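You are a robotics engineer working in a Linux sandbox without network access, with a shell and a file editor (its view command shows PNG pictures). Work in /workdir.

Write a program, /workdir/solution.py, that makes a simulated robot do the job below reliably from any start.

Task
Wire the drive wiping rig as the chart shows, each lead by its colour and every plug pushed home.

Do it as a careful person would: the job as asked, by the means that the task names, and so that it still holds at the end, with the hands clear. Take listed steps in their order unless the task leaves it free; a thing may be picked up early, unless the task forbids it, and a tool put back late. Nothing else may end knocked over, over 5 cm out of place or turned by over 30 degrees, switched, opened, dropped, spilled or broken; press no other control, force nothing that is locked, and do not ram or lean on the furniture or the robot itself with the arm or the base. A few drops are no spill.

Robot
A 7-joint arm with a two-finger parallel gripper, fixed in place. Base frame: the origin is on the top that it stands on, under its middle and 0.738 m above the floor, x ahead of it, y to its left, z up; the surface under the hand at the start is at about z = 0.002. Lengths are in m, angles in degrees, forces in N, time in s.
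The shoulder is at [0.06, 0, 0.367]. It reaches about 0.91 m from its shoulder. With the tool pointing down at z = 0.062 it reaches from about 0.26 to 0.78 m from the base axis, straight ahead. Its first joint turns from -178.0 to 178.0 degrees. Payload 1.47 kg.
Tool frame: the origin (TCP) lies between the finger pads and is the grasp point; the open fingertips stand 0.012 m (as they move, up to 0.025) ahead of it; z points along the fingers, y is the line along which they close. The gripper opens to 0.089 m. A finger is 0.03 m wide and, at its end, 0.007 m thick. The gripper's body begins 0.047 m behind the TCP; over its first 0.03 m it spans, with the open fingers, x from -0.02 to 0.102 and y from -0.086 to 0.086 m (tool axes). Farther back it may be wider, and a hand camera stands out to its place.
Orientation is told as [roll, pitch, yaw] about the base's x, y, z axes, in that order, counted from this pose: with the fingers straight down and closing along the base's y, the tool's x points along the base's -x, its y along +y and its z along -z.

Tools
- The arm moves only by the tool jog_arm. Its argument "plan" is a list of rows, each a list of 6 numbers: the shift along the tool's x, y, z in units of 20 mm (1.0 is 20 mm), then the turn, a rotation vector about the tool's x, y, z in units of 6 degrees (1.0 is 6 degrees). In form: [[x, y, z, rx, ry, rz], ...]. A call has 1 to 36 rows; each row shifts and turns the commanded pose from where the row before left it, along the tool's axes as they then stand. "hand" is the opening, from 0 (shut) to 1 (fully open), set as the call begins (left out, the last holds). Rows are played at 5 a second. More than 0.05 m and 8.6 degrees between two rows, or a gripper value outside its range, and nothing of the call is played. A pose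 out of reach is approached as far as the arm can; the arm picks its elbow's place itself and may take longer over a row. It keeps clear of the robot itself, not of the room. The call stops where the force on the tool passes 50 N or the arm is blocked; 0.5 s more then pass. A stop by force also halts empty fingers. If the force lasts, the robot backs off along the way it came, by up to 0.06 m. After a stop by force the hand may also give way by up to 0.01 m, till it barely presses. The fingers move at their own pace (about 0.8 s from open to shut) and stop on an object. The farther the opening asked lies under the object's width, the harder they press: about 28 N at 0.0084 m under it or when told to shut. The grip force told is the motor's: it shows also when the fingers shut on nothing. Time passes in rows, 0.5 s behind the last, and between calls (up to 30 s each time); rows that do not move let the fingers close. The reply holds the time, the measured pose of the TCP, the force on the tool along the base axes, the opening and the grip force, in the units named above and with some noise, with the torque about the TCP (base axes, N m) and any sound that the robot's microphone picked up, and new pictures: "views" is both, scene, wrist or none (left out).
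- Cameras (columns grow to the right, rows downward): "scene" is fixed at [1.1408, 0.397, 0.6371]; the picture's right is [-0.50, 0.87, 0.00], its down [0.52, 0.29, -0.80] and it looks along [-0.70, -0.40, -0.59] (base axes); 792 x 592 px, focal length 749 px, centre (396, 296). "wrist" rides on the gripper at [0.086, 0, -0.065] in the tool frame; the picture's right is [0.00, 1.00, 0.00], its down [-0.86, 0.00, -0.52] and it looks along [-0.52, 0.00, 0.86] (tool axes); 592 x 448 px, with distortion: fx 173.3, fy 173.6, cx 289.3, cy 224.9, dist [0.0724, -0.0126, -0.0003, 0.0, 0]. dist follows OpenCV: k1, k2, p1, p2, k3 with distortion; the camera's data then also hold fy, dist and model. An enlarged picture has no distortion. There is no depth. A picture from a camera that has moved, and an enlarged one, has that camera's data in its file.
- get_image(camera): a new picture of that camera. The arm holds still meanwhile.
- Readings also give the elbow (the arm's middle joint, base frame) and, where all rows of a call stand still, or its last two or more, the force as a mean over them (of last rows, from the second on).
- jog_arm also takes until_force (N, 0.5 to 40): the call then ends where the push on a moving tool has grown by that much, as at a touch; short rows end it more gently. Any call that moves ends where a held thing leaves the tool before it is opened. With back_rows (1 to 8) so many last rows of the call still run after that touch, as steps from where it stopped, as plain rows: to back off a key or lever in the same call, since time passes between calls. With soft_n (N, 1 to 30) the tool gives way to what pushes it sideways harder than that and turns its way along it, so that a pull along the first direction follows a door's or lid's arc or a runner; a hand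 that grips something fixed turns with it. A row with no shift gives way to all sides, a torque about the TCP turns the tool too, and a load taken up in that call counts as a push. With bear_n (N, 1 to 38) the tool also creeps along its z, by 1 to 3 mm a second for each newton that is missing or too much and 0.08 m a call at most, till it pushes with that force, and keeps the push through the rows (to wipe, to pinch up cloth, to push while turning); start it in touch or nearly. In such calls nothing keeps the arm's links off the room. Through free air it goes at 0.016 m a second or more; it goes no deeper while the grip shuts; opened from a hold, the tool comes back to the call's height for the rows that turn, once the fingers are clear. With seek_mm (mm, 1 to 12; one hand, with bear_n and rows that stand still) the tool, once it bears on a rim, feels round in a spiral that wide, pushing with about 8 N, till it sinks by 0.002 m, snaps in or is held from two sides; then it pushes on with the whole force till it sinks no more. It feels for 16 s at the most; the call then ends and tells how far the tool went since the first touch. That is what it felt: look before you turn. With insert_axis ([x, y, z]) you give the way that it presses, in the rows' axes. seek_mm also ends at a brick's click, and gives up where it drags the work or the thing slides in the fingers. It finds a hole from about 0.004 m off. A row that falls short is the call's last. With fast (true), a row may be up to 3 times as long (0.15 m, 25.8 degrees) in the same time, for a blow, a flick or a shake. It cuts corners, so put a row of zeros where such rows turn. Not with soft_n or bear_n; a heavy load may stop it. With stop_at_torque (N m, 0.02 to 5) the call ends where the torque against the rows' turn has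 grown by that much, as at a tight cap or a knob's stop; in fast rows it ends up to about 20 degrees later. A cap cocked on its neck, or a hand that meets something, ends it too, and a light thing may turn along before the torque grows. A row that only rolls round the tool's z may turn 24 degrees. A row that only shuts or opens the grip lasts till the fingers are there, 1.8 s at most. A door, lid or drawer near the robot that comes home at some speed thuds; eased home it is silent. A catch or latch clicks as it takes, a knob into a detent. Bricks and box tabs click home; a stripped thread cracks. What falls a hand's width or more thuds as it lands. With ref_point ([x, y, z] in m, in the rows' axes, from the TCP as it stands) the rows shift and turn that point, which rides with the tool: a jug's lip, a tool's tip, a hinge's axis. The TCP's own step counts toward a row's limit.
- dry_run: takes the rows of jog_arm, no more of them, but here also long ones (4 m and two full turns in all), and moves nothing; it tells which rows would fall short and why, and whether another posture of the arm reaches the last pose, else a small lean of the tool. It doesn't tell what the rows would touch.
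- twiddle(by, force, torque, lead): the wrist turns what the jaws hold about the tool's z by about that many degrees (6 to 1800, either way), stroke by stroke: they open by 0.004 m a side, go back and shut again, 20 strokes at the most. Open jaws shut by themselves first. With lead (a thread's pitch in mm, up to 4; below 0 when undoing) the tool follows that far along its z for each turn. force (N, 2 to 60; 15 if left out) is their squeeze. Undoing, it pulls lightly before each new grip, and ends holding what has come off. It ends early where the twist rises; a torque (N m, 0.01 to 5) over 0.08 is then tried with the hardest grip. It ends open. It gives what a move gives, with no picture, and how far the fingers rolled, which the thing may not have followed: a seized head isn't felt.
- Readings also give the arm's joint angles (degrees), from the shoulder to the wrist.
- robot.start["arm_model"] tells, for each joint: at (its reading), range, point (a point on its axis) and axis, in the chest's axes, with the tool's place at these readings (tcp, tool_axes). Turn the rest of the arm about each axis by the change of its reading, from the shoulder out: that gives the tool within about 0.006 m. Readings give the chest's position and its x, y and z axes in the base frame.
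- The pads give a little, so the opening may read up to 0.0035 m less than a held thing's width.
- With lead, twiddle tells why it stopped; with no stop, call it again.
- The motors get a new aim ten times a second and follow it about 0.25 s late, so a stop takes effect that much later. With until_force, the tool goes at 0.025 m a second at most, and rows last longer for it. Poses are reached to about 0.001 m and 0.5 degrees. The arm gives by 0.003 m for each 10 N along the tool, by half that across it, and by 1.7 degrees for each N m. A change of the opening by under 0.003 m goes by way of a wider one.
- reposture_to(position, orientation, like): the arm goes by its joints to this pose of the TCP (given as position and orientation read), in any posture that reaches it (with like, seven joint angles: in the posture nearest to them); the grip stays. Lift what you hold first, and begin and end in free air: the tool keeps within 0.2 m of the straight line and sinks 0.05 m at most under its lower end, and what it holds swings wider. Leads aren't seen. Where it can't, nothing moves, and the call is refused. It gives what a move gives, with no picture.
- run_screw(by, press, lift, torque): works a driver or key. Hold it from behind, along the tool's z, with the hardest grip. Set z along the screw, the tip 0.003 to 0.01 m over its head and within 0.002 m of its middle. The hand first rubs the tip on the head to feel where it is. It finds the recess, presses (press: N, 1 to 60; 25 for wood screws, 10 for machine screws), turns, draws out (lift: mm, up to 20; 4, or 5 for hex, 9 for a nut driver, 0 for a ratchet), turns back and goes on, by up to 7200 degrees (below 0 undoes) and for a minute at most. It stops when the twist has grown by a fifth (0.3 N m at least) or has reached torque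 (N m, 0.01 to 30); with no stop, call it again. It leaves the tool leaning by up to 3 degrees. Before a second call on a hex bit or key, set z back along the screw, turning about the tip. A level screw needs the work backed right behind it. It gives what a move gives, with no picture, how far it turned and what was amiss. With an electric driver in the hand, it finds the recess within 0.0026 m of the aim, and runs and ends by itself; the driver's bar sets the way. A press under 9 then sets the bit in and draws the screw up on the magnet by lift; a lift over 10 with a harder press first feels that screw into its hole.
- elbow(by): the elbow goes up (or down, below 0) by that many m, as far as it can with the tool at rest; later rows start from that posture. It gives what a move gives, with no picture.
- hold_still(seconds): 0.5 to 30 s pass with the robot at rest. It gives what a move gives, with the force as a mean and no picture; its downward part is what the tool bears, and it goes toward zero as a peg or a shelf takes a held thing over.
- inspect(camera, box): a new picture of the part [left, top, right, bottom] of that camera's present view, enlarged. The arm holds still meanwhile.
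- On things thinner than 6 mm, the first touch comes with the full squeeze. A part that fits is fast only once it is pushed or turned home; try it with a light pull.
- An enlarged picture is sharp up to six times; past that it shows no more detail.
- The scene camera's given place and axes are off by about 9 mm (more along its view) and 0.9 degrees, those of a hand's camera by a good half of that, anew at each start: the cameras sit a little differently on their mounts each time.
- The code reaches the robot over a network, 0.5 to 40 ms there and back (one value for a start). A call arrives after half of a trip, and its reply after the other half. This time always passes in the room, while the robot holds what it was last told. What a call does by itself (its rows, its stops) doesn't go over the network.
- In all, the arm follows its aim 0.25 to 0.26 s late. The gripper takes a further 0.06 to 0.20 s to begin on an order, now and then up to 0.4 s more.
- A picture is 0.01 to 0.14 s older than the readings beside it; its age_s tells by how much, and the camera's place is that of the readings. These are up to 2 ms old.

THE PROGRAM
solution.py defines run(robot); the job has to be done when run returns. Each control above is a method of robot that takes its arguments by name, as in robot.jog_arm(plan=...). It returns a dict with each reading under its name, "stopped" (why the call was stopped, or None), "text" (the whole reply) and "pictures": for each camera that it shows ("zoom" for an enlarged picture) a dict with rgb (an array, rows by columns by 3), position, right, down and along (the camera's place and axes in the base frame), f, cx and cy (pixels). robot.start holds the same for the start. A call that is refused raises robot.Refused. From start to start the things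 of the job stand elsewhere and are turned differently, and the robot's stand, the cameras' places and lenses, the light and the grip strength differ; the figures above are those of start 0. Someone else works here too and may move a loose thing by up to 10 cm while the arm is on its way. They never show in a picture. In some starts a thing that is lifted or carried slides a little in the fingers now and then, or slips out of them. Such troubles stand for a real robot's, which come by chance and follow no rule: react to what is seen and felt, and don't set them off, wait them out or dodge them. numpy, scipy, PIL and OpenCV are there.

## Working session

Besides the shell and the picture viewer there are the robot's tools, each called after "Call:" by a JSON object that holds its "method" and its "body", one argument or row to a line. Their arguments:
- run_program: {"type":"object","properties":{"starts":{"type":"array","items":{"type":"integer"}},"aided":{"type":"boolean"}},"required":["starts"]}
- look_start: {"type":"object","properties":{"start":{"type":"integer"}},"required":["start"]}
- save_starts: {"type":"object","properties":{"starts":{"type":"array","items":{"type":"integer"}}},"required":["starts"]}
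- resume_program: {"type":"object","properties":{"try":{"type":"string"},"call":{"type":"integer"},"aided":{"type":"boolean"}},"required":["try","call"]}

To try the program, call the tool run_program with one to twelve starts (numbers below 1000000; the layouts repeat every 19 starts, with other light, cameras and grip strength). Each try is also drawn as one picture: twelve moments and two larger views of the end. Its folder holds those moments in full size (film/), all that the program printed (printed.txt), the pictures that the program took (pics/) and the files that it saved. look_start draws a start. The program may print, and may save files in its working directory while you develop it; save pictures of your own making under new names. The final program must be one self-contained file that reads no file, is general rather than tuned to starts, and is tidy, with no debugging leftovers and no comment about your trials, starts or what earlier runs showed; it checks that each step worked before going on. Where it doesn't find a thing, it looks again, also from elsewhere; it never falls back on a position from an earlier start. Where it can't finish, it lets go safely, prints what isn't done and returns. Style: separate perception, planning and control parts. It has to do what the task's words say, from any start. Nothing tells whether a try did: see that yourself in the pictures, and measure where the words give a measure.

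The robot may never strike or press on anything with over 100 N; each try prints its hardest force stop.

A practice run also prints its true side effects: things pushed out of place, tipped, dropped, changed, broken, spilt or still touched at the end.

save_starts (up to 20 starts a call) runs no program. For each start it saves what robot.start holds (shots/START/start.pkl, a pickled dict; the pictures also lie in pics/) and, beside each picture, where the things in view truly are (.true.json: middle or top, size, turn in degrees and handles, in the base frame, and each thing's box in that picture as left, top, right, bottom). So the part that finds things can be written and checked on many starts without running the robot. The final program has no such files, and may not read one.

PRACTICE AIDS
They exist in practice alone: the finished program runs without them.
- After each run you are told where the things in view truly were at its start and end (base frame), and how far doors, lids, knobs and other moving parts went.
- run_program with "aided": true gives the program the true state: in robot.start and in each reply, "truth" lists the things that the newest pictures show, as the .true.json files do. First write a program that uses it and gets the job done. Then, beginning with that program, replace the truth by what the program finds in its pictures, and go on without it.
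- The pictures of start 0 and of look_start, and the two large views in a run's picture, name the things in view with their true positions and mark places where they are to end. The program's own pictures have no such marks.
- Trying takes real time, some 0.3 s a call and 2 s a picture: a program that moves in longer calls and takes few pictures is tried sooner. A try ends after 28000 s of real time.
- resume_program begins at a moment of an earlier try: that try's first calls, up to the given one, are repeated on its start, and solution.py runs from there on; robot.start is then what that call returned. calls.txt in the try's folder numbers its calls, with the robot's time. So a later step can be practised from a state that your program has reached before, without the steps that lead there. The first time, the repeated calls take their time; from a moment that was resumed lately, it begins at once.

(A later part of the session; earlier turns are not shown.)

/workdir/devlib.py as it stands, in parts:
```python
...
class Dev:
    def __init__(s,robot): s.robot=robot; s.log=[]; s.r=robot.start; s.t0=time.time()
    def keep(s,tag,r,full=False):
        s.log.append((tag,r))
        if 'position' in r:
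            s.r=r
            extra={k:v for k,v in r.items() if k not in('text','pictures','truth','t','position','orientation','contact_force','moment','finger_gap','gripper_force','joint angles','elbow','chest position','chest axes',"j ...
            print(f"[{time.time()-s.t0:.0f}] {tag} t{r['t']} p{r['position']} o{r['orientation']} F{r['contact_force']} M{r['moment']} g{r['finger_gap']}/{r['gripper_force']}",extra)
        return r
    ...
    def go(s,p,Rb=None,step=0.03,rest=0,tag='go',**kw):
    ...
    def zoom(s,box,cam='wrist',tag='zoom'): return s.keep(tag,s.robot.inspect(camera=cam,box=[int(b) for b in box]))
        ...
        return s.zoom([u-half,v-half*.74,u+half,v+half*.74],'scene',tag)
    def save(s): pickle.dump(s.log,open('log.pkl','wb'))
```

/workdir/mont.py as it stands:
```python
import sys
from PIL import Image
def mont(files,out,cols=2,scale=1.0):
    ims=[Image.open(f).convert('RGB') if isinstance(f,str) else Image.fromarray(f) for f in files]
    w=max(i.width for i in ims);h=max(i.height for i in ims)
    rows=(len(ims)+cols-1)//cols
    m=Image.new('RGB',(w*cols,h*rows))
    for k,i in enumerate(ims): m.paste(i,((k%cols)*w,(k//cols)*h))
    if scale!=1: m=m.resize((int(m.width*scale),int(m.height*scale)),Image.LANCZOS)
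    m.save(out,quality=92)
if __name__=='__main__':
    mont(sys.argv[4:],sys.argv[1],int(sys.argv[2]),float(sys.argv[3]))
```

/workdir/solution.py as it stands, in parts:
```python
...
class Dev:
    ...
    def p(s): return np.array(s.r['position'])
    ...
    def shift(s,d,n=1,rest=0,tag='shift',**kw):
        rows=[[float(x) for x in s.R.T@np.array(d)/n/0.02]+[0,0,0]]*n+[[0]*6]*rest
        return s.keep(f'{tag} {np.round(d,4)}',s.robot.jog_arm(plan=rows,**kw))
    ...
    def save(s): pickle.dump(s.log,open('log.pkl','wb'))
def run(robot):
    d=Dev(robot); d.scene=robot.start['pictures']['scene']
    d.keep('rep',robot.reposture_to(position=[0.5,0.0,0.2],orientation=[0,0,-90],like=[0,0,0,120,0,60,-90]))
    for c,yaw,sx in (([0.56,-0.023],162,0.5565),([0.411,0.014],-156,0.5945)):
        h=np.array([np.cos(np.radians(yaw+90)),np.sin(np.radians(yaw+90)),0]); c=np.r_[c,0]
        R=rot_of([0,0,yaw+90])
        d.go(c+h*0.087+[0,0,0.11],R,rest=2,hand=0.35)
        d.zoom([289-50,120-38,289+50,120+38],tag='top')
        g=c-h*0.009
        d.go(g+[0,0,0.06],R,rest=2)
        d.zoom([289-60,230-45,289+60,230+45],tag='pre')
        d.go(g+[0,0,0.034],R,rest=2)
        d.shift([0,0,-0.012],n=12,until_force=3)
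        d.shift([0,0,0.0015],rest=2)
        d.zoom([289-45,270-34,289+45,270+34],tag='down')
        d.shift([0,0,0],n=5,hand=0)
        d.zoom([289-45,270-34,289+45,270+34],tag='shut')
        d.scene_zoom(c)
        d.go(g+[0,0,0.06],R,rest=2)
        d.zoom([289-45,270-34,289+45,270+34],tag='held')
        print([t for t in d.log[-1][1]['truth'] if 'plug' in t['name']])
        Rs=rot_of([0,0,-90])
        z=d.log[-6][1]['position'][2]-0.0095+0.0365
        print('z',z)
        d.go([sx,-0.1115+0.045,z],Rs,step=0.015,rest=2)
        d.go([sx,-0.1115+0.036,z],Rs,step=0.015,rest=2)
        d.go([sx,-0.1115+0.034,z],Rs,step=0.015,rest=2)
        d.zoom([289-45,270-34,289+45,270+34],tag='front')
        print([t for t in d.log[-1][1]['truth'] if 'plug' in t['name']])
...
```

Call:
{"method": "run_program", "body": {
  "starts": [0],
  "aided": true
}}

```text
start 0: the program crashed; ended at 17 s after 14 calls; force stops 0; side effects: wipe red lead a is still touched; picture: runs/004_start0/film.png
truly, at the start (base frame, m): green data lead middle [0.698, 0.131, 0.005]; green lead plug middle [0.798, 0.043, 0.01], turned -148.0 degrees; green lead plug middle [0.733, 0.003, 0.01], turned -148.0 degrees; yellow power lead middle [0.742, 0.07, 0.012]; yellow lead plug middle [0.715, -0.057, 0.01], turned 152.0 degrees; yellow lead plug middle [0.648, -0.022, 0.01], turned 152.0 degrees; red power lead middle [0.564, 0.11, 0.005]; red lead plug middle [0.56, -0.023, 0.01], turned 162.0 degrees; red lead plug middle [0.487, 0.001, 0.01], turned 162.0 degrees; blue data lead middle [0.324, 0.115, 0.005]; blue lead plug middle [0.411, 0.014, 0.01], turned -156.0 degrees; blue lead plug middle [0.341, -0.017, 0.01], turned -156.0 degrees; white power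 lead middle [0.305, 0.156, 0.005]; white lead plug middle [0.29, 0.024, 0.01], turned 157.0 degrees; white lead plug middle [0.22, 0.054, 0.01], turned 157.0 degrees; wiring chart middle [0.513, -0.372, 0.135], turned -179.0 degrees
truly, at the end (base frame, m): green data lead middle [0.698, 0.131, 0.005]; green lead plug middle [0.798, 0.043, 0.01], turned -148.0 degrees; green lead plug middle [0.733, 0.003, 0.01], turned -148.0 degrees; yellow power lead middle [0.742, 0.07, 0.012]; yellow lead plug middle [0.715, -0.057, 0.01], turned 152.0 degrees; yellow lead plug middle [0.648, -0.022, 0.01], turned 152.0 degrees; red power lead middle [0.563, 0.108, 0.013]; red lead plug middle [0.56, -0.025, 0.042], turned 162.0 degrees; red lead plug middle [0.487, 0.001, 0.01], turned 162.0 degrees; blue data lead middle [0.324, 0.115, 0.005]; blue lead plug middle [0.411, 0.014, 0.01], turned -156.0 degrees; blue lead plug middle [0.341, -0.017, 0.01], turned -156.0 degrees; white power lead middle [0.305, 0.156, 0.005]; white lead plug middle [0.29, 0.024, 0.01], turned 157.0 degrees; white lead plug middle [0.22, 0.054, 0.01], turned 157.0 degrees; wiring chart middle [0.513, -0.372, 0.135], turned -179.0 degrees
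h as was asked; the commanded pose now lies on the row's line, as far along as the tool got"}
[15] shift [0.     0.     0.0015] t13.7 p[0.5627, -0.0126, 0.0281] o[-0.1, 0.1, -107.7] F[-0.6, -1.0, -0.4] M[0.01, 0.04, -0.03] g0.0309/0.0 {'mean force': [0.01, 0.19, 0.05]}
[18] shift [0 0 0] t15.7 p[0.5628, -0.0126, 0.0281] o[-0.1, 0.0, -107.7] F[0.1, 0.6, -0.3] M[0.0, 0.01, 0.02] g0.0146/28.1 {'mean force': [-0.05, -0.03, 0.22]}
[24] go [ 0.5628 -0.0144  0.06  ] [   0.    0. -108.] t17.0 p[0.5632, -0.0156, 0.0608] o[0.1, 0.1, -108.3] F[0.6, 0.0, -0.5] M[-0.03, -0.01, 0.03] g0.0146/28.2 {'mean force': [-0.01, -0.21, -0.16]}
[{'name': 'green lead plug', 'centre': [0.798, 0.043, 0.01], 'size': [0.018, 0.015, 0.041], 'yaw': -148.0, 'tilt': 90, 'foot_top_z': [0.002, 0.017]}, {'name': 'green lead plug', 'centre': [0.733, 0.003, 0.01], 'size': [0.018, 0.015, 0.041], 'yaw': -148.0, 'tilt': 90, 'foot_top_z': [0.002, 0.017]}, {'name': 'yellow lead plug', 'centre': [0.715, -0.057, 0.01], 'size': [0.015, 0.015, 0.042], 'yaw': 152.0, 'tilt': 90, 'foot_top_z': [0.002, 0.017]}, {'name': 'yellow lead plug', 'centre': [0.648, -0.022, 0.01], 'size': [0.015, 0.015, 0.042], 'yaw': 152.0, 'tilt': 90, 'foot_top_z': [0.002, 0.017]}, {'name': 'red lead plug', 'centre': [0.56, -0.025, 0.042], 'size': [0.015, 0.015, 0.042], 'yaw': 162.0, 'tilt': 90, 'foot_top_z': [0.035, 0.05]}, {'name': 'red lead plug', 'centre': [0.487, 0.001, 0.01], 'size': [0.015, 0.015, 0.042], 'yaw': 162.0, 'tilt': 90, 'foot_top_z': [0.002, 0.017]}, {'name': 'blue lead plug', 'centre': [0.411, 0.014, 0.01], 'size': [0.018, 0.015, 0.041], 'yaw': -156.0, 'tilt': 90, 'foot_top_z': [0.002, 0.017]}, {'name': 'blue lead plug', 'centre': [0.341, -0.017, 0.01], 'size': [0.018, 0.015, 0.041], 'yaw': -156.0, 'tilt': 90, 'foot_top_z': [0.002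, 0.017]}, {'name': 'white lead plug', 'centre': [0.29, 0.024, 0.01], 'size': [0.015, 0.015, 0.042], 'yaw': 157.0, 'tilt': 90, 'foot_top_z': [0.002, 0.017]}, {'name': 'white lead plug', 'centre': [0.22, 0.054, 0.01], 'size': [0.015, 0.015, 0.042], 'yaw': 157.0, 'tilt': 90, 'foot_top_z': [0.002, 0.017]}]
Traceback (most recent call last):
  File "solution.py", line 61, in run
    z=d.log[-6][1]['position'][2]-0.0095+0.0365
      ~~~~~~~~~~~~^^^^^^^^^^^^
KeyError: 'position'
```

```bash
cd /workdir && python3 - <<'EOF'
s=open('solution.py').read()
s=s.replace("d.log[-6][1]['position'][2]","zg").replace("d.shift([0,0,0],n=5,hand=0)","d.shift([0,0,0],n=5,hand=0); zg=d.p[2]")
s=s.replace("print([t for t in d.log[-1][1]['truth'] if 'plug' in t['name']])","print([t for t in d.log[-1][1]['truth'] if 'plug' in t['name'] and t['centre'][2]>0.02])")
s=s.replace("def run(robot):\n","def run(robot):\n    import sys; sys.stdout=open('out.txt','w',buffering=1)\n")
open('solution.py','w').write(s)
EOF
```

```text
(no output)
```

Call:
{"method": "run_program", "body": {
  "starts": [0],
  "aided": true
}}

```text
start 0: the program ran to its end; ended at 103 s after 99 calls; force stops 0; side effects: none; picture: runs/005_start0/film.png
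truly, at the start (base frame, m): green data lead middle [0.698, 0.131, 0.005]; green lead plug middle [0.798, 0.043, 0.01], turned -148.0 degrees; green lead plug middle [0.733, 0.003, 0.01], turned -148.0 degrees; yellow power lead middle [0.742, 0.07, 0.012]; yellow lead plug middle [0.715, -0.057, 0.01], turned 152.0 degrees; yellow lead plug middle [0.648, -0.022, 0.01], turned 152.0 degrees; red power lead middle [0.564, 0.11, 0.005]; red lead plug middle [0.56, -0.023, 0.01], turned 162.0 degrees; red lead plug middle [0.487, 0.001, 0.01], turned 162.0 degrees; blue data lead middle [0.324, 0.115, 0.005]; blue lead plug middle [0.411, 0.014, 0.01], turned -156.0 degrees; blue lead plug middle [0.341, -0.017, 0.01], turned -156.0 degrees; white power lead middle [0.305, 0.156, 0.005]; white lead plug middle [0.29, 0.024, 0.01], turned 157.0 degrees; white lead plug middle [0.22, 0.054, 0.01], turned 157.0 degrees; wiring chart middle [0.513, -0.372, 0.135], turned -179.0 degrees
truly, at the end (base frame, m): green data lead middle [0.698, 0.131, 0.005]; green lead plug middle [0.798, 0.043, 0.01], turned -148.0 degrees; green lead plug middle [0.733, 0.003, 0.01], turned -148.0 degrees; yellow power lead middle [0.742, 0.07, 0.012]; yellow lead plug middle [0.715, -0.057, 0.01], turned 152.0 degrees; yellow lead plug middle [0.65, -0.023, 0.01], turned 156.0 degrees; red power lead middle [0.594, 0.05, 0.005]; red lead plug middle [0.55, -0.095, 0.01], turned 138.0 degrees; red lead plug middle [0.487, 0.001, 0.01], turned 161.0 degrees; blue data lead middle [0.496, 0.05, 0.012]; blue lead plug middle [0.594, -0.096, 0.038], turned -176.0 degrees; blue lead plug middle [0.338, -0.02, 0.01], turned 144.0 degrees; white power lead middle [0.31, 0.154, 0.004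]; white lead plug middle [0.292, 0.023, 0.01], turned 148.0 degrees; white lead plug middle [0.22, 0.054, 0.01], turned 157.0 degrees; wiring chart middle [0.513, -0.372, 0.135], turned -179.0 degrees
```

```bash
cd /workdir && cat runs/005_start0/out.txt | sed -e 's/ F\[[^]]*\]//' -e "s/'mean force': //" -e 's/shift \[[^]]*\]/sh/'; python3 mont.py v/a.jpg 5 0.42 runs/005_start0/pics/*zoom.png
```

```text
[4] rep t5.4 p[0.5002, -0.0004, 0.2004] o[-0.1, 0.2, -90.3] M[-0.01, 0.0, 0.0] g0.0887/0.1 {}
[6] go [ 0.5331 -0.1057  0.11  ] [   0.    0. -108.] t7.3 p[0.5334, -0.1056, 0.1113] o[0.2, -0.3, -107.6] M[0.01, 0.02, 0.0] g0.0309/0.0 {[0.22, -0.06, -0.09]}
[9] go [ 0.5628 -0.0144  0.06  ] [   0.    0. -108.] t9.1 p[0.5631, -0.0165, 0.0595] o[-0.2, 0.0, -108.2] M[0.02, 0.0, -0.01] g0.0309/0.0 {[-0.16, 0.05, -0.13]}
[12] go [ 0.5628 -0.0144  0.034 ] [   0.    0. -108.] t10.2 p[0.5625, -0.0151, 0.0346] o[0.2, 0.0, -107.8] M[0.0, -0.02, 0.01] g0.0309/0.1 {[0.37, 0.22, -0.16]}
[14] sh t12.7 p[0.5631, -0.0122, 0.0269] o[0.2, 0.0, -107.8] M[0.04, 0.01, -0.01] g0.0309/0.0 {'stopped': "stopped in row 10: the force on the tool changed by as much as was asked; the commanded pose now lies on the row's line, as far along as the tool got", 'stopped in row 10': "the force on the tool changed by as much as was asked; the commanded pose now lies on the row's line, as far along as the tool got"}
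[16] sh t13.8 p[0.563, -0.0123, 0.0279] o[0.3, 0.0, -107.8] M[0.01, 0.04, -0.03] g0.0309/0.0 {[0.02, 0.18, 0.05]}
[20] sh t15.8 p[0.563, -0.0123, 0.0278] o[0.3, 0.0, -107.8] M[0.0, 0.01, 0.02] g0.015/28.1 {[-0.08, -0.02, 0.11]}
[25] go [ 0.5628 -0.0144  0.06  ] [   0.    0. -108.] t17.1 p[0.5633, -0.0153, 0.0609] o[-0.1, 0.3, -108.2] M[-0.03, -0.01, 0.03] g0.015/28.2 {[0.0, -0.24, -0.15]}
[{'name': 'red lead plug', 'centre': [0.56, -0.025, 0.043], 'size': [0.015, 0.015, 0.042], 'yaw': 162.0, 'tilt': 90, 'foot_top_z': [0.035, 0.05]}]
z 0.054799999999999995
[31] go [ 0.5565 -0.0665  0.0548] [  0.   0. -90.] t18.9 p[0.5562, -0.0663, 0.0542] o[0.0, 0.1, -90.0] M[-0.02, -0.01, -0.02] g0.015/27.7 {[0.0, -0.02, -0.31]}
[35] go [ 0.5565 -0.0755  0.0548] [  0.   0. -90.] t20.0 p[0.5569, -0.0756, 0.054] o[-0.3, -0.5, -90.0] M[-0.01, -0.01, 0.01] g0.015/27.8 {[-0.17, 0.22, -0.31]}
[37] go [ 0.5565 -0.0775  0.0548] [  0.   0. -90.] t21.1 p[0.5561, -0.0776, 0.0556] o[0.2, 0.3, -90.0] M[-0.02, -0.02, -0.02] g0.015/27.2 {[0.02, 0.13, 0.15]}
[{'name': 'red lead plug', 'centre': [0.556, -0.088, 0.037], 'size': [0.015, 0.015, 0.042], 'yaw': -180.0, 'tilt': 90, 'foot_top_z': [0.03, 0.045]}]
[42] sh t22.3 p[0.5566, -0.0784, 0.0554] o[0.2, 0.3, -90.0] M[-0.01, 0.0, 0.0] g0.015/27.6 {[0.01, -0.01, 0.07]}
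[44] sh t23.5 p[0.556, -0.0791, 0.0553] o[0.2, 0.3, -90.0] M[0.02, 0.0, 0.04] g0.015/28.4 {[0.21, 0.23, -0.01]}
[46] sh t24.6 p[0.5569, -0.08, 0.0554] o[0.2, 0.3, -90.0] M[-0.01, -0.03, -0.01] g0.0147/27.7 {[-0.33, 0.22, 0.09]}
[48] sh t25.7 p[0.5567, -0.0813, 0.056] o[0.3, 0.3, -90.0] M[-0.03, -0.02, 0.0] g0.0147/28.1 {[0.55, 0.63, 1.36]}
[50] sh t26.8 p[0.5567, -0.0813, 0.056] o[0.3, 0.2, -89.9] M[-0.02, -0.06, 0.02] g0.0147/27.7 {[1.14, 0.92, 2.21]}
[51] sh t27.9 p[0.5567, -0.0818, 0.0562] o[0.3, 0.4, -89.9] M[0.01, -0.07, 0.05] g0.0147/27.7 {[2.0, 1.7, 0.67]}
[53] sh t29.1 p[0.5566, -0.0828, 0.0562] o[0.3, 0.4, -89.8] M[0.05, -0.05, 0.11] g0.0147/28.4 {[2.75, 2.14, 0.68]}
[55] sh t30.2 p[0.5565, -0.0833, 0.0562] o[0.3, 0.5, -89.8] M[0.02, -0.07, 0.08] g0.0147/27.9 {[2.5, 3.02, 0.67]}
[57] sh t31.3 p[0.5568, -0.0834, 0.056] o[0.3, 0.4, -89.8] M[-0.03, -0.04, 0.05] g0.0147/27.8 {[1.41, 3.53, 2.32]}
[59] sh t32.4 p[0.5568, -0.0835, 0.056] o[0.3, 0.4, -89.8] M[-0.01, -0.04, 0.08] g0.0147/28.2 {[1.33, 3.42, 2.88]}
[60] sh t33.5 p[0.5565, -0.0842, 0.056] o[0.3, 0.5, -89.7] M[-0.01, -0.01, 0.08] g0.0147/28.0 {[2.0, 4.87, 2.71]}
[62] sh t34.7 p[0.5569, -0.085, 0.0561] o[0.3, 0.5, -89.7] M[-0.01, -0.03, 0.05] g0.0147/27.9 {[1.51, 5.2, 3.06]}
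[64] sh t35.8 p[0.5567, -0.0853, 0.0562] o[0.4, 0.7, -89.5] M[0.09, -0.06, 0.08] g0.0147/27.9 {[3.56, 6.17, 0.42]}
[66] sh t36.9 p[0.5568, -0.0853, 0.0562] o[0.3, 0.7, -89.6] M[0.04, -0.01, 0.07] g0.0147/27.7 {[2.59, 6.21, 1.01]}
[68] sh t38.0 p[0.5565, -0.0857, 0.0563] o[0.3, 0.7, -89.5] M[0.1, -0.06, 0.06] g0.0147/28.0 {[2.9, 7.27, 0.84]}
[70] sh t39.2 p[0.5566, -0.0861, 0.0563] o[0.2, 0.8, -89.5] M[0.11, -0.01, 0.06] g0.0147/27.6 {[1.23, 8.57, 1.53]}
[71] sh t40.3 p[0.5565, -0.0862, 0.0562] o[0.1, 0.8, -89.5] M[0.13, 0.0, 0.04] g0.0147/28.2 {[0.67, 9.51, 2.48]}
[73] sh t41.4 p[0.5565, -0.0863, 0.0562] o[0.1, 0.8, -89.5] M[0.1, 0.0, 0.02] g0.0147/28.4 {[0.7, 9.62, 2.17]}
[{'name': 'red lead plug', 'centre': [0.557, -0.097, 0.038], 'size': [0.015, 0.015, 0.042], 'yaw': -179.0, 'tilt': 90, 'foot_top_z': [0.03, 0.046]}]
[78] sh t42.6 p[0.5566, -0.0864, 0.0561] o[0.1, 0.7, -89.5] M[0.05, -0.01, 0.0] g0.0147/27.6 {[-0.35, 10.23, 4.62]}
[79] sh t43.7 p[0.5566, -0.0864, 0.056] o[0.2, 0.6, -89.7] M[0.02, 0.0, -0.01] g0.0147/27.8 {[0.21, 7.71, 3.58]}
[81] sh t44.8 p[0.5566, -0.0864, 0.056] o[0.2, 0.6, -89.7] M[0.03, 0.01, 0.06] g0.0147/28.1 {[1.01, 6.58, 3.0]}
[83] sh t46.0 p[0.5566, -0.0864, 0.056] o[0.2, 0.5, -89.7] M[0.02, -0.01, 0.04] g0.0147/28.1 {[1.29, 6.56, 3.53]}
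[84] sh t47.1 p[0.5566, -0.0864, 0.056] o[0.3, 0.5, -89.7] M[-0.02, -0.05, 0.07] g0.0147/28.2 {[2.08, 5.75, 2.26]}
[86] sh t48.2 p[0.5566, -0.0864, 0.056] o[0.3, 0.5, -89.7] M[0.01, -0.07, 0.08] g0.0147/27.7 {[3.12, 3.44, 0.39]}
[87] sh t49.3 p[0.5567, -0.0863, 0.0559] o[0.3, 0.4, -89.9] M[-0.01, -0.03, 0.1] g0.0147/28.1 {[2.38, 2.17, 0.32]}
[89] sh t50.4 p[0.5566, -0.0863, 0.0559] o[0.3, 0.4, -89.9] M[0.05, -0.07, 0.11] g0.0147/28.0 {[3.27, 1.03, 0.06]}
[90] sh t52.2 p[0.5554, -0.0869, 0.0556] o[0.3, 0.4, -89.9] M[-0.01, -0.01, 0.01] g0.0267/0.0 {[0.62, 0.05, 0.34]}
[92] sh t53.5 p[0.5559, -0.0861, 0.1149] o[0.3, 0.4, -89.8] M[0.01, 0.0, -0.02] g0.0267/0.1 {}
[94] go [ 0.4464 -0.0655  0.11  ] [  0.   0. -66.] t55.2 p[0.4465, -0.0658, 0.1117] o[0.0, 0.0, -66.1] M[-0.02, 0.01, 0.01] g0.0311/0.0 {[-0.34, 0.01, -0.22]}
[96] go [0.4073 0.0222 0.06  ] [  0.   0. -66.] t57.0 p[0.4066, 0.023, 0.0575] o[-0.2, 0.0, -66.0] M[0.0, -0.02, 0.01] g0.0311/0.0 {[-0.29, -0.01, -0.25]}
[97] go [0.4073 0.0222 0.034 ] [  0.   0. -66.] t58.1 p[0.4079, 0.0216, 0.0336] o[-0.1, 0.0, -66.0] M[-0.04, 0.0, -0.01] g0.0311/0.0 {[0.15, 0.0, -0.36]}
[100] sh t60.8 p[0.4087, 0.0212, 0.0271] o[-0.2, 0.0, -66.0] M[-0.02, 0.0, 0.01] g0.0311/0.2 {'stopped': "stopped in row 11: the force on the tool changed by as much as was asked; the commanded pose now lies on the row's line, as far along as the tool got", 'stopped in row 11': "the force on the tool changed by as much as was asked; the commanded pose now lies on the row's line, as far along as the tool got"}
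[101] sh t61.9 p[0.4087, 0.0212, 0.028] o[-0.2, 0.0, -66.0] M[0.01, 0.02, 0.0] g0.0311/0.0 {[0.06, 0.32, -0.08]}
[103] sh t63.9 p[0.4087, 0.0212, 0.0279] o[-0.2, 0.0, -66.0] M[0.03, -0.04, -0.03] g0.0178/28.2 {[-0.06, 0.03, 0.08]}
[108] go [0.4073 0.0222 0.06  ] [  0.   0. -66.] t65.2 p[0.4067, 0.0219, 0.0605] o[0.4, 0.0, -66.1] M[0.01, -0.01, -0.06] g0.0178/27.7 {[-0.44, 0.45, -0.14]}
[{'name': 'red lead plug', 'centre': [0.557, -0.097, 0.038], 'size': [0.015, 0.015, 0.042], 'yaw': -179.0, 'tilt': 91, 'foot_top_z': [0.03, 0.046]}, {'name': 'blue lead plug', 'centre': [0.41, 0.015, 0.042], 'size': [0.018, 0.015, 0.041], 'yaw': -156.0, 'tilt': 90, 'foot_top_z': [0.035, 0.05]}]
z 0.0549
[117] go [ 0.5945 -0.0665  0.0549] [  0.   0. -90.] t69.0 p[0.5945, -0.066, 0.0543] o[0.2, -0.2, -89.9] M[-0.01, 0.03, 0.0] g0.0178/27.9 {[0.28, -0.3, 0.02]}
[121] go [ 0.5945 -0.0755  0.0549] [  0.   0. -90.] t70.1 p[0.5943, -0.0755, 0.0552] o[-0.2, -0.1, -89.9] M[-0.02, -0.02, -0.03] g0.0178/28.3 {[0.28, -0.43, -0.31]}
[123] go [ 0.5945 -0.0775  0.0549] [  0.   0. -90.] t71.2 p[0.5952, -0.0767, 0.0552] o[-0.2, -0.1, -89.9] M[-0.01, -0.01, -0.03] g0.0178/28.0 {[-0.13, 0.21, -0.08]}
[{'name': 'blue lead plug', 'centre': [0.595, -0.084, 0.037], 'size': [0.018, 0.015, 0.041], 'yaw': -180.0, 'tilt': 90, 'foot_top_z': [0.029, 0.044]}]
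[127] sh t72.4 p[0.5947, -0.0779, 0.0549] o[-0.2, -0.1, -89.9] M[-0.01, 0.01, 0.01] g0.0178/28.2 {[-0.07, 0.05, -0.7]}
[129] sh t73.6 p[0.5944, -0.0793, 0.0548] o[-0.2, -0.1, -89.9] M[-0.03, -0.02, 0.01] g0.0178/28.2 {[0.15, 0.18, -0.45]}
[130] sh t74.7 p[0.5951, -0.0801, 0.0559] o[-0.2, -0.1, -89.9] M[0.03, 0.02, 0.01] g0.0178/27.9 {[-0.21, -0.19, -0.48]}
[133] sh t75.8 p[0.5955, -0.0808, 0.0554] o[-0.2, -0.1, -89.9] M[0.0, -0.02, 0.03] g0.0178/28.5 {[0.12, -0.06, 0.03]}
[135] sh t76.9 p[0.5953, -0.0822, 0.0555] o[-0.2, -0.1, -89.9] M[0.0, 0.0, -0.02] g0.0178/27.9 {[-0.45, -0.09, 0.11]}
[137] sh t78.0 p[0.5946, -0.0836, 0.0556] o[-0.2, -0.1, -89.9] M[0.01, -0.03, -0.01] g0.0178/28.0 {[-0.25, 0.19, -0.01]}
[138] sh t79.2 p[0.5947, -0.0836, 0.0556] o[-0.2, -0.1, -89.9] M[0.03, 0.02, -0.01] g0.0178/27.7 {[-0.05, -0.26, -0.63]}
[141] sh t80.3 p[0.595, -0.0852, 0.0561] o[-0.2, -0.2, -89.9] M[-0.04, -0.01, 0.03] g0.0178/27.0 {[0.17, 0.82, 1.64]}
[143] sh t81.4 p[0.5952, -0.0855, 0.056] o[-0.3, -0.2, -89.9] M[-0.06, -0.01, -0.01] g0.0178/28.0 {[-0.41, 1.28, 3.46]}
[145] sh t82.5 p[0.595, -0.0858, 0.056] o[-0.2, -0.1, -89.8] M[-0.06, -0.01, 0.0] g0.0178/27.5 {[0.14, 2.24, 2.73]}
[147] sh t83.7 p[0.5951, -0.0863, 0.056] o[-0.3, -0.1, -89.8] M[-0.04, 0.0, -0.01] g0.0178/27.6 {[-0.83, 3.04, 3.12]}
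[148] sh t84.8 p[0.5952, -0.0866, 0.056] o[-0.3, -0.1, -89.8] M[-0.01, 0.0, -0.01] g0.0178/27.9 {[-0.55, 3.36, 3.33]}
[150] sh t85.9 p[0.5954, -0.087, 0.0561] o[-0.2, 0.1, -90.0] M[0.03, -0.02, 0.01] g0.0178/27.4 {[0.39, 4.99, 3.06]}
[152] sh t87.0 p[0.5954, -0.087, 0.0561] o[-0.2, 0.1, -90.0] M[-0.01, -0.02, 0.01] g0.0178/27.6 {[0.4, 4.8, 3.0]}
[154] sh t88.2 p[0.5953, -0.0873, 0.0561] o[-0.2, 0.2, -89.9] M[0.04, -0.05, 0.01] g0.0178/27.3 {[0.5, 5.95, 2.8]}
[156] sh t89.3 p[0.5952, -0.0881, 0.0561] o[-0.2, 0.2, -89.9] M[0.04, 0.0, 0.0] g0.0178/28.2 {[-0.06, 6.4, 3.24]}
[158] sh t90.4 p[0.5951, -0.0885, 0.0561] o[-0.2, 0.3, -89.8] M[0.01, -0.03, 0.01] g0.0178/28.3 {[0.96, 7.15, 3.02]}
[159] sh t91.5 p[0.5952, -0.0885, 0.056] o[-0.2, 0.2, -89.9] M[0.02, -0.01, -0.01] g0.0178/28.0 {[0.03, 7.76, 4.77]}
[{'name': 'blue lead plug', 'centre': [0.595, -0.096, 0.038], 'size': [0.018, 0.015, 0.041], 'yaw': -180.0, 'tilt': 90, 'foot_top_z': [0.03, 0.046]}]
[164] sh t92.7 p[0.5952, -0.0885, 0.056] o[-0.2, 0.1, -90.0] M[0.0, -0.02, -0.02] g0.0178/27.9 {[-0.44, 7.05, 4.82]}
[165] sh t93.8 p[0.5952, -0.0885, 0.056] o[-0.2, 0.1, -90.0] M[-0.04, 0.0, -0.01] g0.0178/27.8 {[-0.84, 6.66, 5.05]}
[167] sh t95.0 p[0.5953, -0.0885, 0.0559] o[-0.3, 0.0, -90.1] M[-0.05, 0.01, 0.02] g0.0178/28.1 {[-1.09, 5.2, 5.13]}
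[168] sh t96.1 p[0.5953, -0.0885, 0.0559] o[-0.3, 0.0, -90.1] M[-0.04, 0.01, -0.01] g0.0178/27.9 {[-0.96, 5.37, 5.03]}
[170] sh t97.2 p[0.5952, -0.0885, 0.0559] o[-0.1, -0.1, -90.1] M[-0.07, -0.02, 0.05] g0.0178/27.5 {[0.93, 3.12, 3.64]}
[172] sh t98.3 p[0.5953, -0.0884, 0.0559] o[-0.2, -0.1, -90.2] M[-0.08, 0.01, -0.01] g0.0178/28.2 {[-0.56, 2.23, 4.41]}
[173] sh t99.4 p[0.5953, -0.0884, 0.0558] o[-0.1, -0.2, -90.2] M[-0.1, 0.01, 0.0] g0.0178/27.4 {[0.31, 1.89, 4.18]}
[175] sh t100.6 p[0.5953, -0.0884, 0.0558] o[-0.1, -0.2, -90.2] M[-0.11, -0.03, 0.05] g0.0178/27.7 {[2.2, -1.55, 1.6]}
[177] sh t102.1 p[0.5943, -0.0871, 0.0549] o[-0.3, 0.2, -90.2] M[0.02, 0.0, 0.02] g0.0267/0.1 {[0.24, -0.07, 0.16]}
[178] sh t103.4 p[0.5936, -0.0866, 0.1148] o[0.0, 0.1, -90.2] M[0.0, 0.01, 0.0] g0.0267/0.0 {}
```

View /workdir/v/a.jpg

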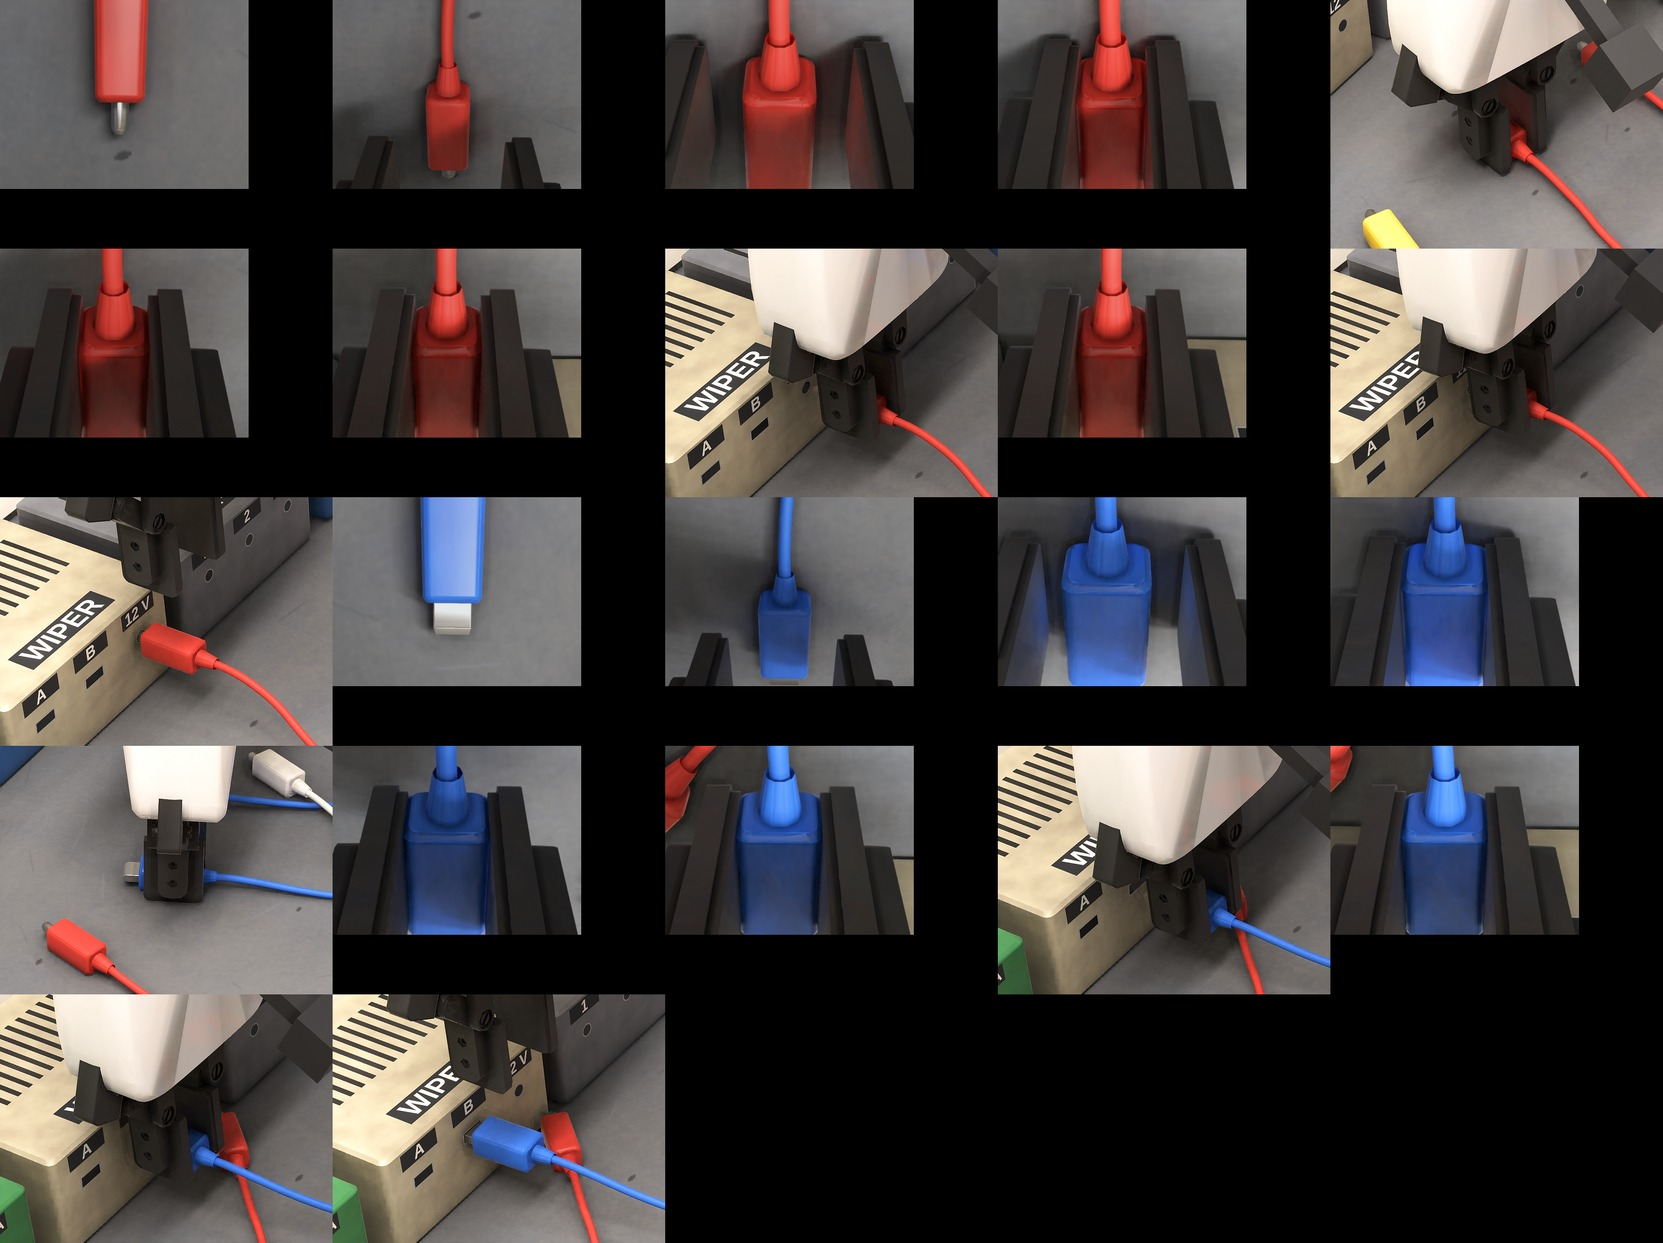

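```bash
cd /workdir && sed -n '14,20p;62,70p' runs/005_start0/calls.txt | tr '\n' ';'; python3 - <<'EOF'
s=open('devlib.py').read()
s=s.replace("""            print(f"[{time.time()-s.t0:.0f}] {tag} t{r['t']} p{r['position']} o{r['orientation']} F{r['contact_force']} M{r['moment']} g{r['finger_gap']}/{r['gripper_force']}",extra)""",
"""            F=extra.pop('mean force',r['contact_force'])
            extra={k:v for k,v in extra.items() if not k.startswith('stopped in')}
            print(f"{tag.split()[0]} t{r['t']} p{np.round(np.array(r['position'])*1000,1)} o{r['orientation']} F{np.round(F,1)} g{r['finger_gap']}",extra or '')""")
s=s.replace("    def save(s)","""    def truth(s):
        r=s.robot.get_image(camera='scene')
        print([(t['name'][:4],t['centre'],t['yaw'],t['tilt']) for t in r['truth'] if 'plug' in t['name'] and t['centre'][2]>0.02])
    def save(s)""")
s=s.replace("def __init__(s,robot): ","def __init__(s,robot): import sys; sys.stdout=open('out.txt','w',buffering=1); ")
open('devlib.py','w').write(s)
EOF
cat devlib.py - > solution.py <<'EOF'
def run(robot):
    d=Dev(robot); d.scene=robot.get_image(camera='scene')['pictures']['scene']
    p0=d.p
    d.shift([0,-0.012,0],n=6,rest=2)
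    for k in range(14):
        r=d.shift([0,-0.002,0],rest=2)
        if r['mean force'][1]>28: break
    d.truth(); d.zoom([289-60,290-45,289+60,290+45],tag='in')
    for k in range(20):
        r=d.shift([0,0.004,0],n=2,rest=2)
        if d.p[1]>-0.078: break
    d.truth()
    ax=[-1,0,0]
    for off in ([0,0,0],[0.002,0,0.0],[0,0,0.003],[-0.002,0,-0.002]):
        print('off',off)
        d.go(p0+off+[0,0.002,0],rest=2); d.go(p0+off+[0,0.001,0],rest=2)
        d.shift([0,0,0],n=3,bear_n=22,seek_mm=4,insert_axis=ax,tag='seek')
        d.shift([0,0,0],n=2)
        d.truth()
        for k in range(8):
            r=d.shift([0,0.012,0],n=4,rest=2)
            if d.p[1]>-0.078: break
    d.save()
EOF
```

```text
14 17.2 s inspect;15 18.9 s jog_arm;16 20.0 s jog_arm;17 21.1 s jog_arm;18 21.2 s inspect;19 21.2 s inspect;20 22.3 s jog_arm;62 65.2 s jog_arm;63 65.3 s inspect;64 69.0 s jog_arm;65 70.1 s jog_arm;66 71.2 s jog_arm;67 71.3 s inspect;68 71.3 s inspect;69 72.4 s jog_arm;70 73.6 s jog_arm;
```

Call:
{"method": "resume_program", "body": {
  "try": "005_start0",
  "call": 17,
  "aided": true
}}

```text
start 0: the program ran to its end; ended at 96 s after 56 calls; force stops 0; side effects: wipe red lead a is still touched; picture: runs/006_start0/film.png
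truly, at the start (base frame, m): green data lead middle [0.698, 0.131, 0.005]; green lead plug middle [0.798, 0.043, 0.01], turned -148.0 degrees; green lead plug middle [0.733, 0.003, 0.01], turned -148.0 degrees; yellow power lead middle [0.742, 0.07, 0.012]; yellow lead plug middle [0.715, -0.057, 0.01], turned 152.0 degrees; yellow lead plug middle [0.648, -0.022, 0.01], turned 152.0 degrees; red power lead middle [0.564, 0.11, 0.005]; red lead plug middle [0.56, -0.023, 0.01], turned 162.0 degrees; red lead plug middle [0.487, 0.001, 0.01], turned 162.0 degrees; blue data lead middle [0.324, 0.115, 0.005]; blue lead plug middle [0.411, 0.014, 0.01], turned -156.0 degrees; blue lead plug middle [0.341, -0.017, 0.01], turned -156.0 degrees; white power lead middle [0.305, 0.156, 0.005]; white lead plug middle [0.29, 0.024, 0.01], turned 157.0 degrees; white lead plug middle [0.22, 0.054, 0.01], turned 157.0 degrees; wiring chart middle [0.513, -0.372, 0.135], turned -179.0 degrees
truly, at the end (base frame, m): green data lead middle [0.698, 0.131, 0.005]; green lead plug middle [0.798, 0.043, 0.01], turned -148.0 degrees; green lead plug middle [0.733, 0.003, 0.01], turned -148.0 degrees; yellow power lead middle [0.742, 0.07, 0.012]; yellow lead plug middle [0.715, -0.057, 0.01], turned 152.0 degrees; yellow lead plug middle [0.648, -0.022, 0.01], turned 152.0 degrees; red power lead middle [0.571, 0.073, 0.014]; red lead plug middle [0.556, -0.077, 0.039], turned -178.0 degrees; red lead plug middle [0.487, 0.001, 0.01], turned 163.0 degrees; blue data lead middle [0.324, 0.115, 0.005]; blue lead plug middle [0.411, 0.014, 0.01], turned -156.0 degrees; blue lead plug middle [0.341, -0.017, 0.01], turned -156.0 degrees; white power lead middle [0.305, 0.156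, 0.005]; white lead plug middle [0.29, 0.024, 0.01], turned 157.0 degrees; white lead plug middle [0.22, 0.054, 0.01], turned 157.0 degrees; wiring chart middle [0.513, -0.372, 0.135], turned -179.0 degrees
```

```bash
cd /workdir && cat $(ls -d runs/* | tail -1)/out.txt
```

```text
shift t23.3 p[556.5 -84.5  56.3] o[0.2, 0.7, -89.7] F[ 2.   5.4 -1.8] g0.015 
shift t24.4 p[556.8 -85.3  56.1] o[0.1, 0.7, -89.7] F[0.  6.8 0.8] g0.0145 
shift t25.6 p[556.7 -85.8  56.1] o[0.2, 0.8, -89.6] F[0.1 8.4 1.6] g0.0145 
shift t26.7 p[556.8 -86.7  56.3] o[0.0, 0.9, -89.6] F[-1.6 10.6  2.1] g0.0145 
shift t27.8 p[556.7 -90.   56.3] o[0.1, 0.7, -89.7] F[-1.9  9.4  3.6] g0.0145 {'heard': 'snap'}
shift t28.9 p[556.6 -91.   56.4] o[0.1, 0.8, -89.6] F[-0.7 10.   1.8] g0.0145 
shift t30.0 p[556.7 -91.   56.4] o[0.0, 0.8, -89.5] F[-2.3 12.7  4.3] g0.0145 
shift t31.2 p[556.6 -91.   56.4] o[0.1, 0.9, -89.4] F[-2.4 14.4  4.7] g0.0145 
shift t32.3 p[556.6 -91.1  56.5] o[0.1, 1.0, -89.3] F[-1.2 17.4  4.4] g0.0145 
shift t33.4 p[556.5 -91.1  56.5] o[0.1, 1.1, -89.2] F[-1.1 19.   4.3] g0.015 
shift t34.5 p[556.5 -91.2  56.5] o[0.1, 1.3, -89.1] F[-1.1 22.1  4.9] g0.015 
shift t35.6 p[556.5 -91.4  56.4] o[0.0, 1.5, -88.9] F[-1.7 24.8  5.2] g0.015 
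shift t36.8 p[556.5 -91.7  56. ] o[0.1, 1.6, -88.9] F[-1.3 26.5  5.5] g0.015 
shift t37.9 p[556.5 -91.8  56. ] o[-0.1, 1.8, -88.8] F[-2.6 28.1  4.5] g0.015 
[('red ', [0.557, -0.102, 0.038], -179.0, 90)]
shift t39.3 p[556.6 -91.8  55.9] o[0.0, 1.7, -89.0] F[-2.3 24.5  4.1] g0.015 
shift t40.6 p[556.7 -91.8  55.8] o[0.0, 1.5, -89.2] F[-2.  20.1  3.5] g0.015 
shift t41.9 p[556.8 -91.7  55.7] o[0.0, 1.3, -89.5] F[-1.2 14.3  2.2] g0.015 
shift t43.2 p[556.8 -91.6  55.7] o[0.1, 1.1, -89.6] F[-1.   9.7  1.6] g0.015 
shift t44.6 p[556.8 -91.5  55.5] o[0.3, 0.7, -89.7] F[0.9 5.6 1.6] g0.015 
shift t45.9 p[557.  -91.2  55.7] o[0.4, 0.4, -89.9] F[2.6 0.7 0.8] g0.015 
shift t47.2 p[557.  -91.   55.5] o[0.4, 0.1, -90.1] F[ 2.5 -3.6  0.6] g0.015 
shift t48.5 p[557.  -90.2  55.3] o[0.5, -0.1, -90.2] F[ 4.6 -8.9 -2.5] g0.015 
shift t49.9 p[555.4 -78.7  55. ] o[0.2, 0.3, -90.0] F[ 0.9 -0.6 -0.2] g0.015 {'heard': 'pop'}
shift t51.2 p[555.8 -75.4  55. ] o[0.2, 0.3, -90.0] F[-0.2  0.2 -0. ] g0.015 
[('red ', [0.556, -0.086, 0.037], 180.0, 91)]
off [0, 0, 0]
go t52.3 p[556.4 -74.6  56. ] o[0.2, 0.3, -90.0] F[ 0.  -0.  -0.1] g0.015 
go t53.5 p[555.9 -77.3  54.6] o[0.2, 0.3, -90.0] F[ 0.3  0.1 -0.4] g0.015 
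seek t57.2 p[556.7 -92.1  56.4] o[0.2, 2.5, -89.4] F[0.1 8.  1. ] g0.0151 {'stopped': 'stopped in row 3: it sank and bears again, or is held from two sides; the commanded pose is now the measured one', 'the tool went since the first touch': [0.0, -0.0075, 0.0008], 'heard': 'snap'}
shift t58.2 p[556.7 -92.1  56.4] o[0.2, 2.5, -89.4] F[ 0.1  1.  -0.2] g0.0151 
[('red ', [0.557, -0.102, 0.038], -180.0, 90)]
shift t59.9 p[557.  -79.5  56.3] o[0.2, 2.6, -89.3] F[ 0.5 -1.6 -0.7] g0.0148 {'heard': 'pop'}
shift t61.6 p[556.2 -68.2  56.9] o[0.2, 2.5, -89.3] F[-0.2  0.2  0. ] g0.0148 
off [0.002, 0, 0.0]
go t62.8 p[558.8 -75.7  55.4] o[0.2, 2.5, -89.4] F[ 0.4 -0.2 -0.5] g0.0148 
go t63.9 p[557.6 -76.1  55.1] o[0.2, 2.5, -89.4] F[-0.   0.1 -0.2] g0.0148 
seek t68.6 p[556.9 -92.4  57. ] o[-0.6, 4.3, -89.3] F[-1.6  7.9  2.6] g0.0153 {'stopped': 'stopped in row 3: it sank and bears again, or is held from two sides; the commanded pose is now the measured one', 'the tool went since the first touch': [-0.0008, -0.0084, 0.0016], 'heard': 'snap'}
shift t69.5 p[556.9 -92.4  57. ] o[-0.6, 4.3, -89.2] F[ 0.1  1.3 -0. ] g0.0153 
[('red ', [0.557, -0.102, 0.038], -179.0, 88)]
shift t71.2 p[556.3 -81.1  58. ] o[-0.6, 4.4, -89.2] F[ 0.5 -2.2 -0.8] g0.0153 {'heard': 'pop'}
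shift t73.0 p[556.2 -68.4  57.5] o[-0.6, 4.4, -89.2] F[-0.1  0.2 -0.1] g0.0147 
off [0, 0, 0.003]
go t74.1 p[557.  -75.1  58.5] o[-0.6, 4.4, -89.2] F[ 0.1 -0.1 -0. ] g0.0147 
go t75.2 p[556.  -76.8  57.9] o[-0.6, 4.4, -89.2] F[-0.1  0.1 -0.3] g0.0147 
seek t78.9 p[556.8 -92.7  57.5] o[-0.9, 6.0, -88.8] F[-0.1  6.9  1.4] g0.0147 {'stopped': 'stopped in row 3: it sank and bears again, or is held from two sides; the commanded pose is now the measured one', 'the tool went since the first touch': [0.0002, -0.0067, 0.0004], 'heard': 'snap'}
shift t79.8 p[556.8 -92.7  57.5] o[-0.9, 6.0, -88.8] F[ 0.5  1.  -0.1] g0.0147 
[('red ', [0.557, -0.101, 0.039], -179.0, 87)]
shift t81.6 p[556.1 -80.9  57.4] o[-0.9, 6.1, -88.7] F[ 0.9 -3.3 -0.5] g0.0147 {'heard': 'pop'}
shift t83.3 p[556.8 -68.5  57.7] o[-0.9, 6.1, -88.7] F[-0.  -0.2 -0.3] g0.0147 
off [-0.002, 0, -0.002]
go t84.4 p[554.6 -75.8  53.9] o[-0.9, 6.1, -88.7] F[ 0.1  0.1 -0.2] g0.0147 
go t85.5 p[554.2 -77.1  54. ] o[-0.9, 6.1, -88.7] F[-0.2  0.1 -0.2] g0.0147 
seek t91.6 p[557.  -93.2  58.2] o[-1.4, 7.8, -88.7] F[-0.6  7.4  1.2] g0.0151 {'stopped': 'stopped in row 3: it sank and bears again, or is held from two sides; the commanded pose is now the measured one', 'the tool went since the first touch': [0.0026, -0.0092, 0.0053], 'heard': 'snap'}
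shift t92.5 p[557.  -93.1  58.2] o[-1.4, 7.8, -88.6] F[-0.   0.5 -0.2] g0.0151 
[('red ', [0.557, -0.101, 0.039], -179.0, 85)]
shift t94.3 p[557.1 -90.8  57.9] o[-1.3, 7.2, -89.2] F[  0.1 -10.6  -1.1] g0.0148 
shift t96.0 p[556.8 -69.2  58.1] o[-1.4, 7.9, -88.5] F[-0.   0.1 -0.7] g0.0148 {'heard': 'pop'}
```

```bash
cd /workdir && cat > t1.py <<'EOF'
from devlib import *
from mont import mont
m,S=pickle.load(open('cal0.pkl','rb'))
def proj(c,P,m=np.zeros(7)):
    A=np.stack([c['right'],c['down'],c['along']],1)
    pos=c['position']+A@m[:3]; A=A@Rot.from_rotvec(m[3:6]).as_matrix()
    q=(P-pos)@A; f=c['f']; x=q[...,0]/q[...,2]; y=q[...,1]/q[...,2]
    if 'dist' in c:
        r2=x*x+y*y; k=1+c['dist'][0]*r2+c['dist'][1]*r2*r2; x=x*k;y=y*k
    return np.stack([c['cx']+f*x,c['cy']+c.get('fy',f)*y],-1)
def samp(c,P,m):
    uv=proj(c,P,m).astype(np.float32); return cv2.remap(c['rgb'],uv[...,0],uv[...,1],cv2.INTER_LINEAR)
log=pickle.load(open('runs/003_start0/log.pkl','rb'))
pics=[r['pictures']['zoom'] for t,r in log if t=='zoom']
ims=[]
for i,x in ((0,.3285),(5,.4585),(9,.5945),(12,.7245)):
    X,Y=np.meshgrid(x-np.arange(-200,200)*.0004,-.1125+np.arange(-350,50)*.0004)
    ims.append(samp(pics[i],np.stack([X,Y,X*0+.060],-1),m))
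top=np.hstack(ims)
w=pickle.load(open('runs/002_start0/log.pkl','rb'))[1][1]['pictures']['wrist']
sc=pickle.load(open('shots/0/start.pkl','rb'))['pictures']['scene']
ims=[]
for c,mm in ((w,m),(sc,m*0)):
    U,V=np.meshgrid(np.arange(-400,400)*.0006,np.arange(520,-30,-1)*.0006)
    a=np.radians(28)
    ims.append(samp(c,np.stack([.513-U,-.372+.0965-V*np.sin(a)-U*0.017,.002+V*np.cos(a)],-1),mm))
from PIL import Image
Image.fromarray(np.vstack([top,np.hstack(ims)])).save('v/a.jpg',quality=92)
EOF
python3 t1.py
```

```text
(no output)
```

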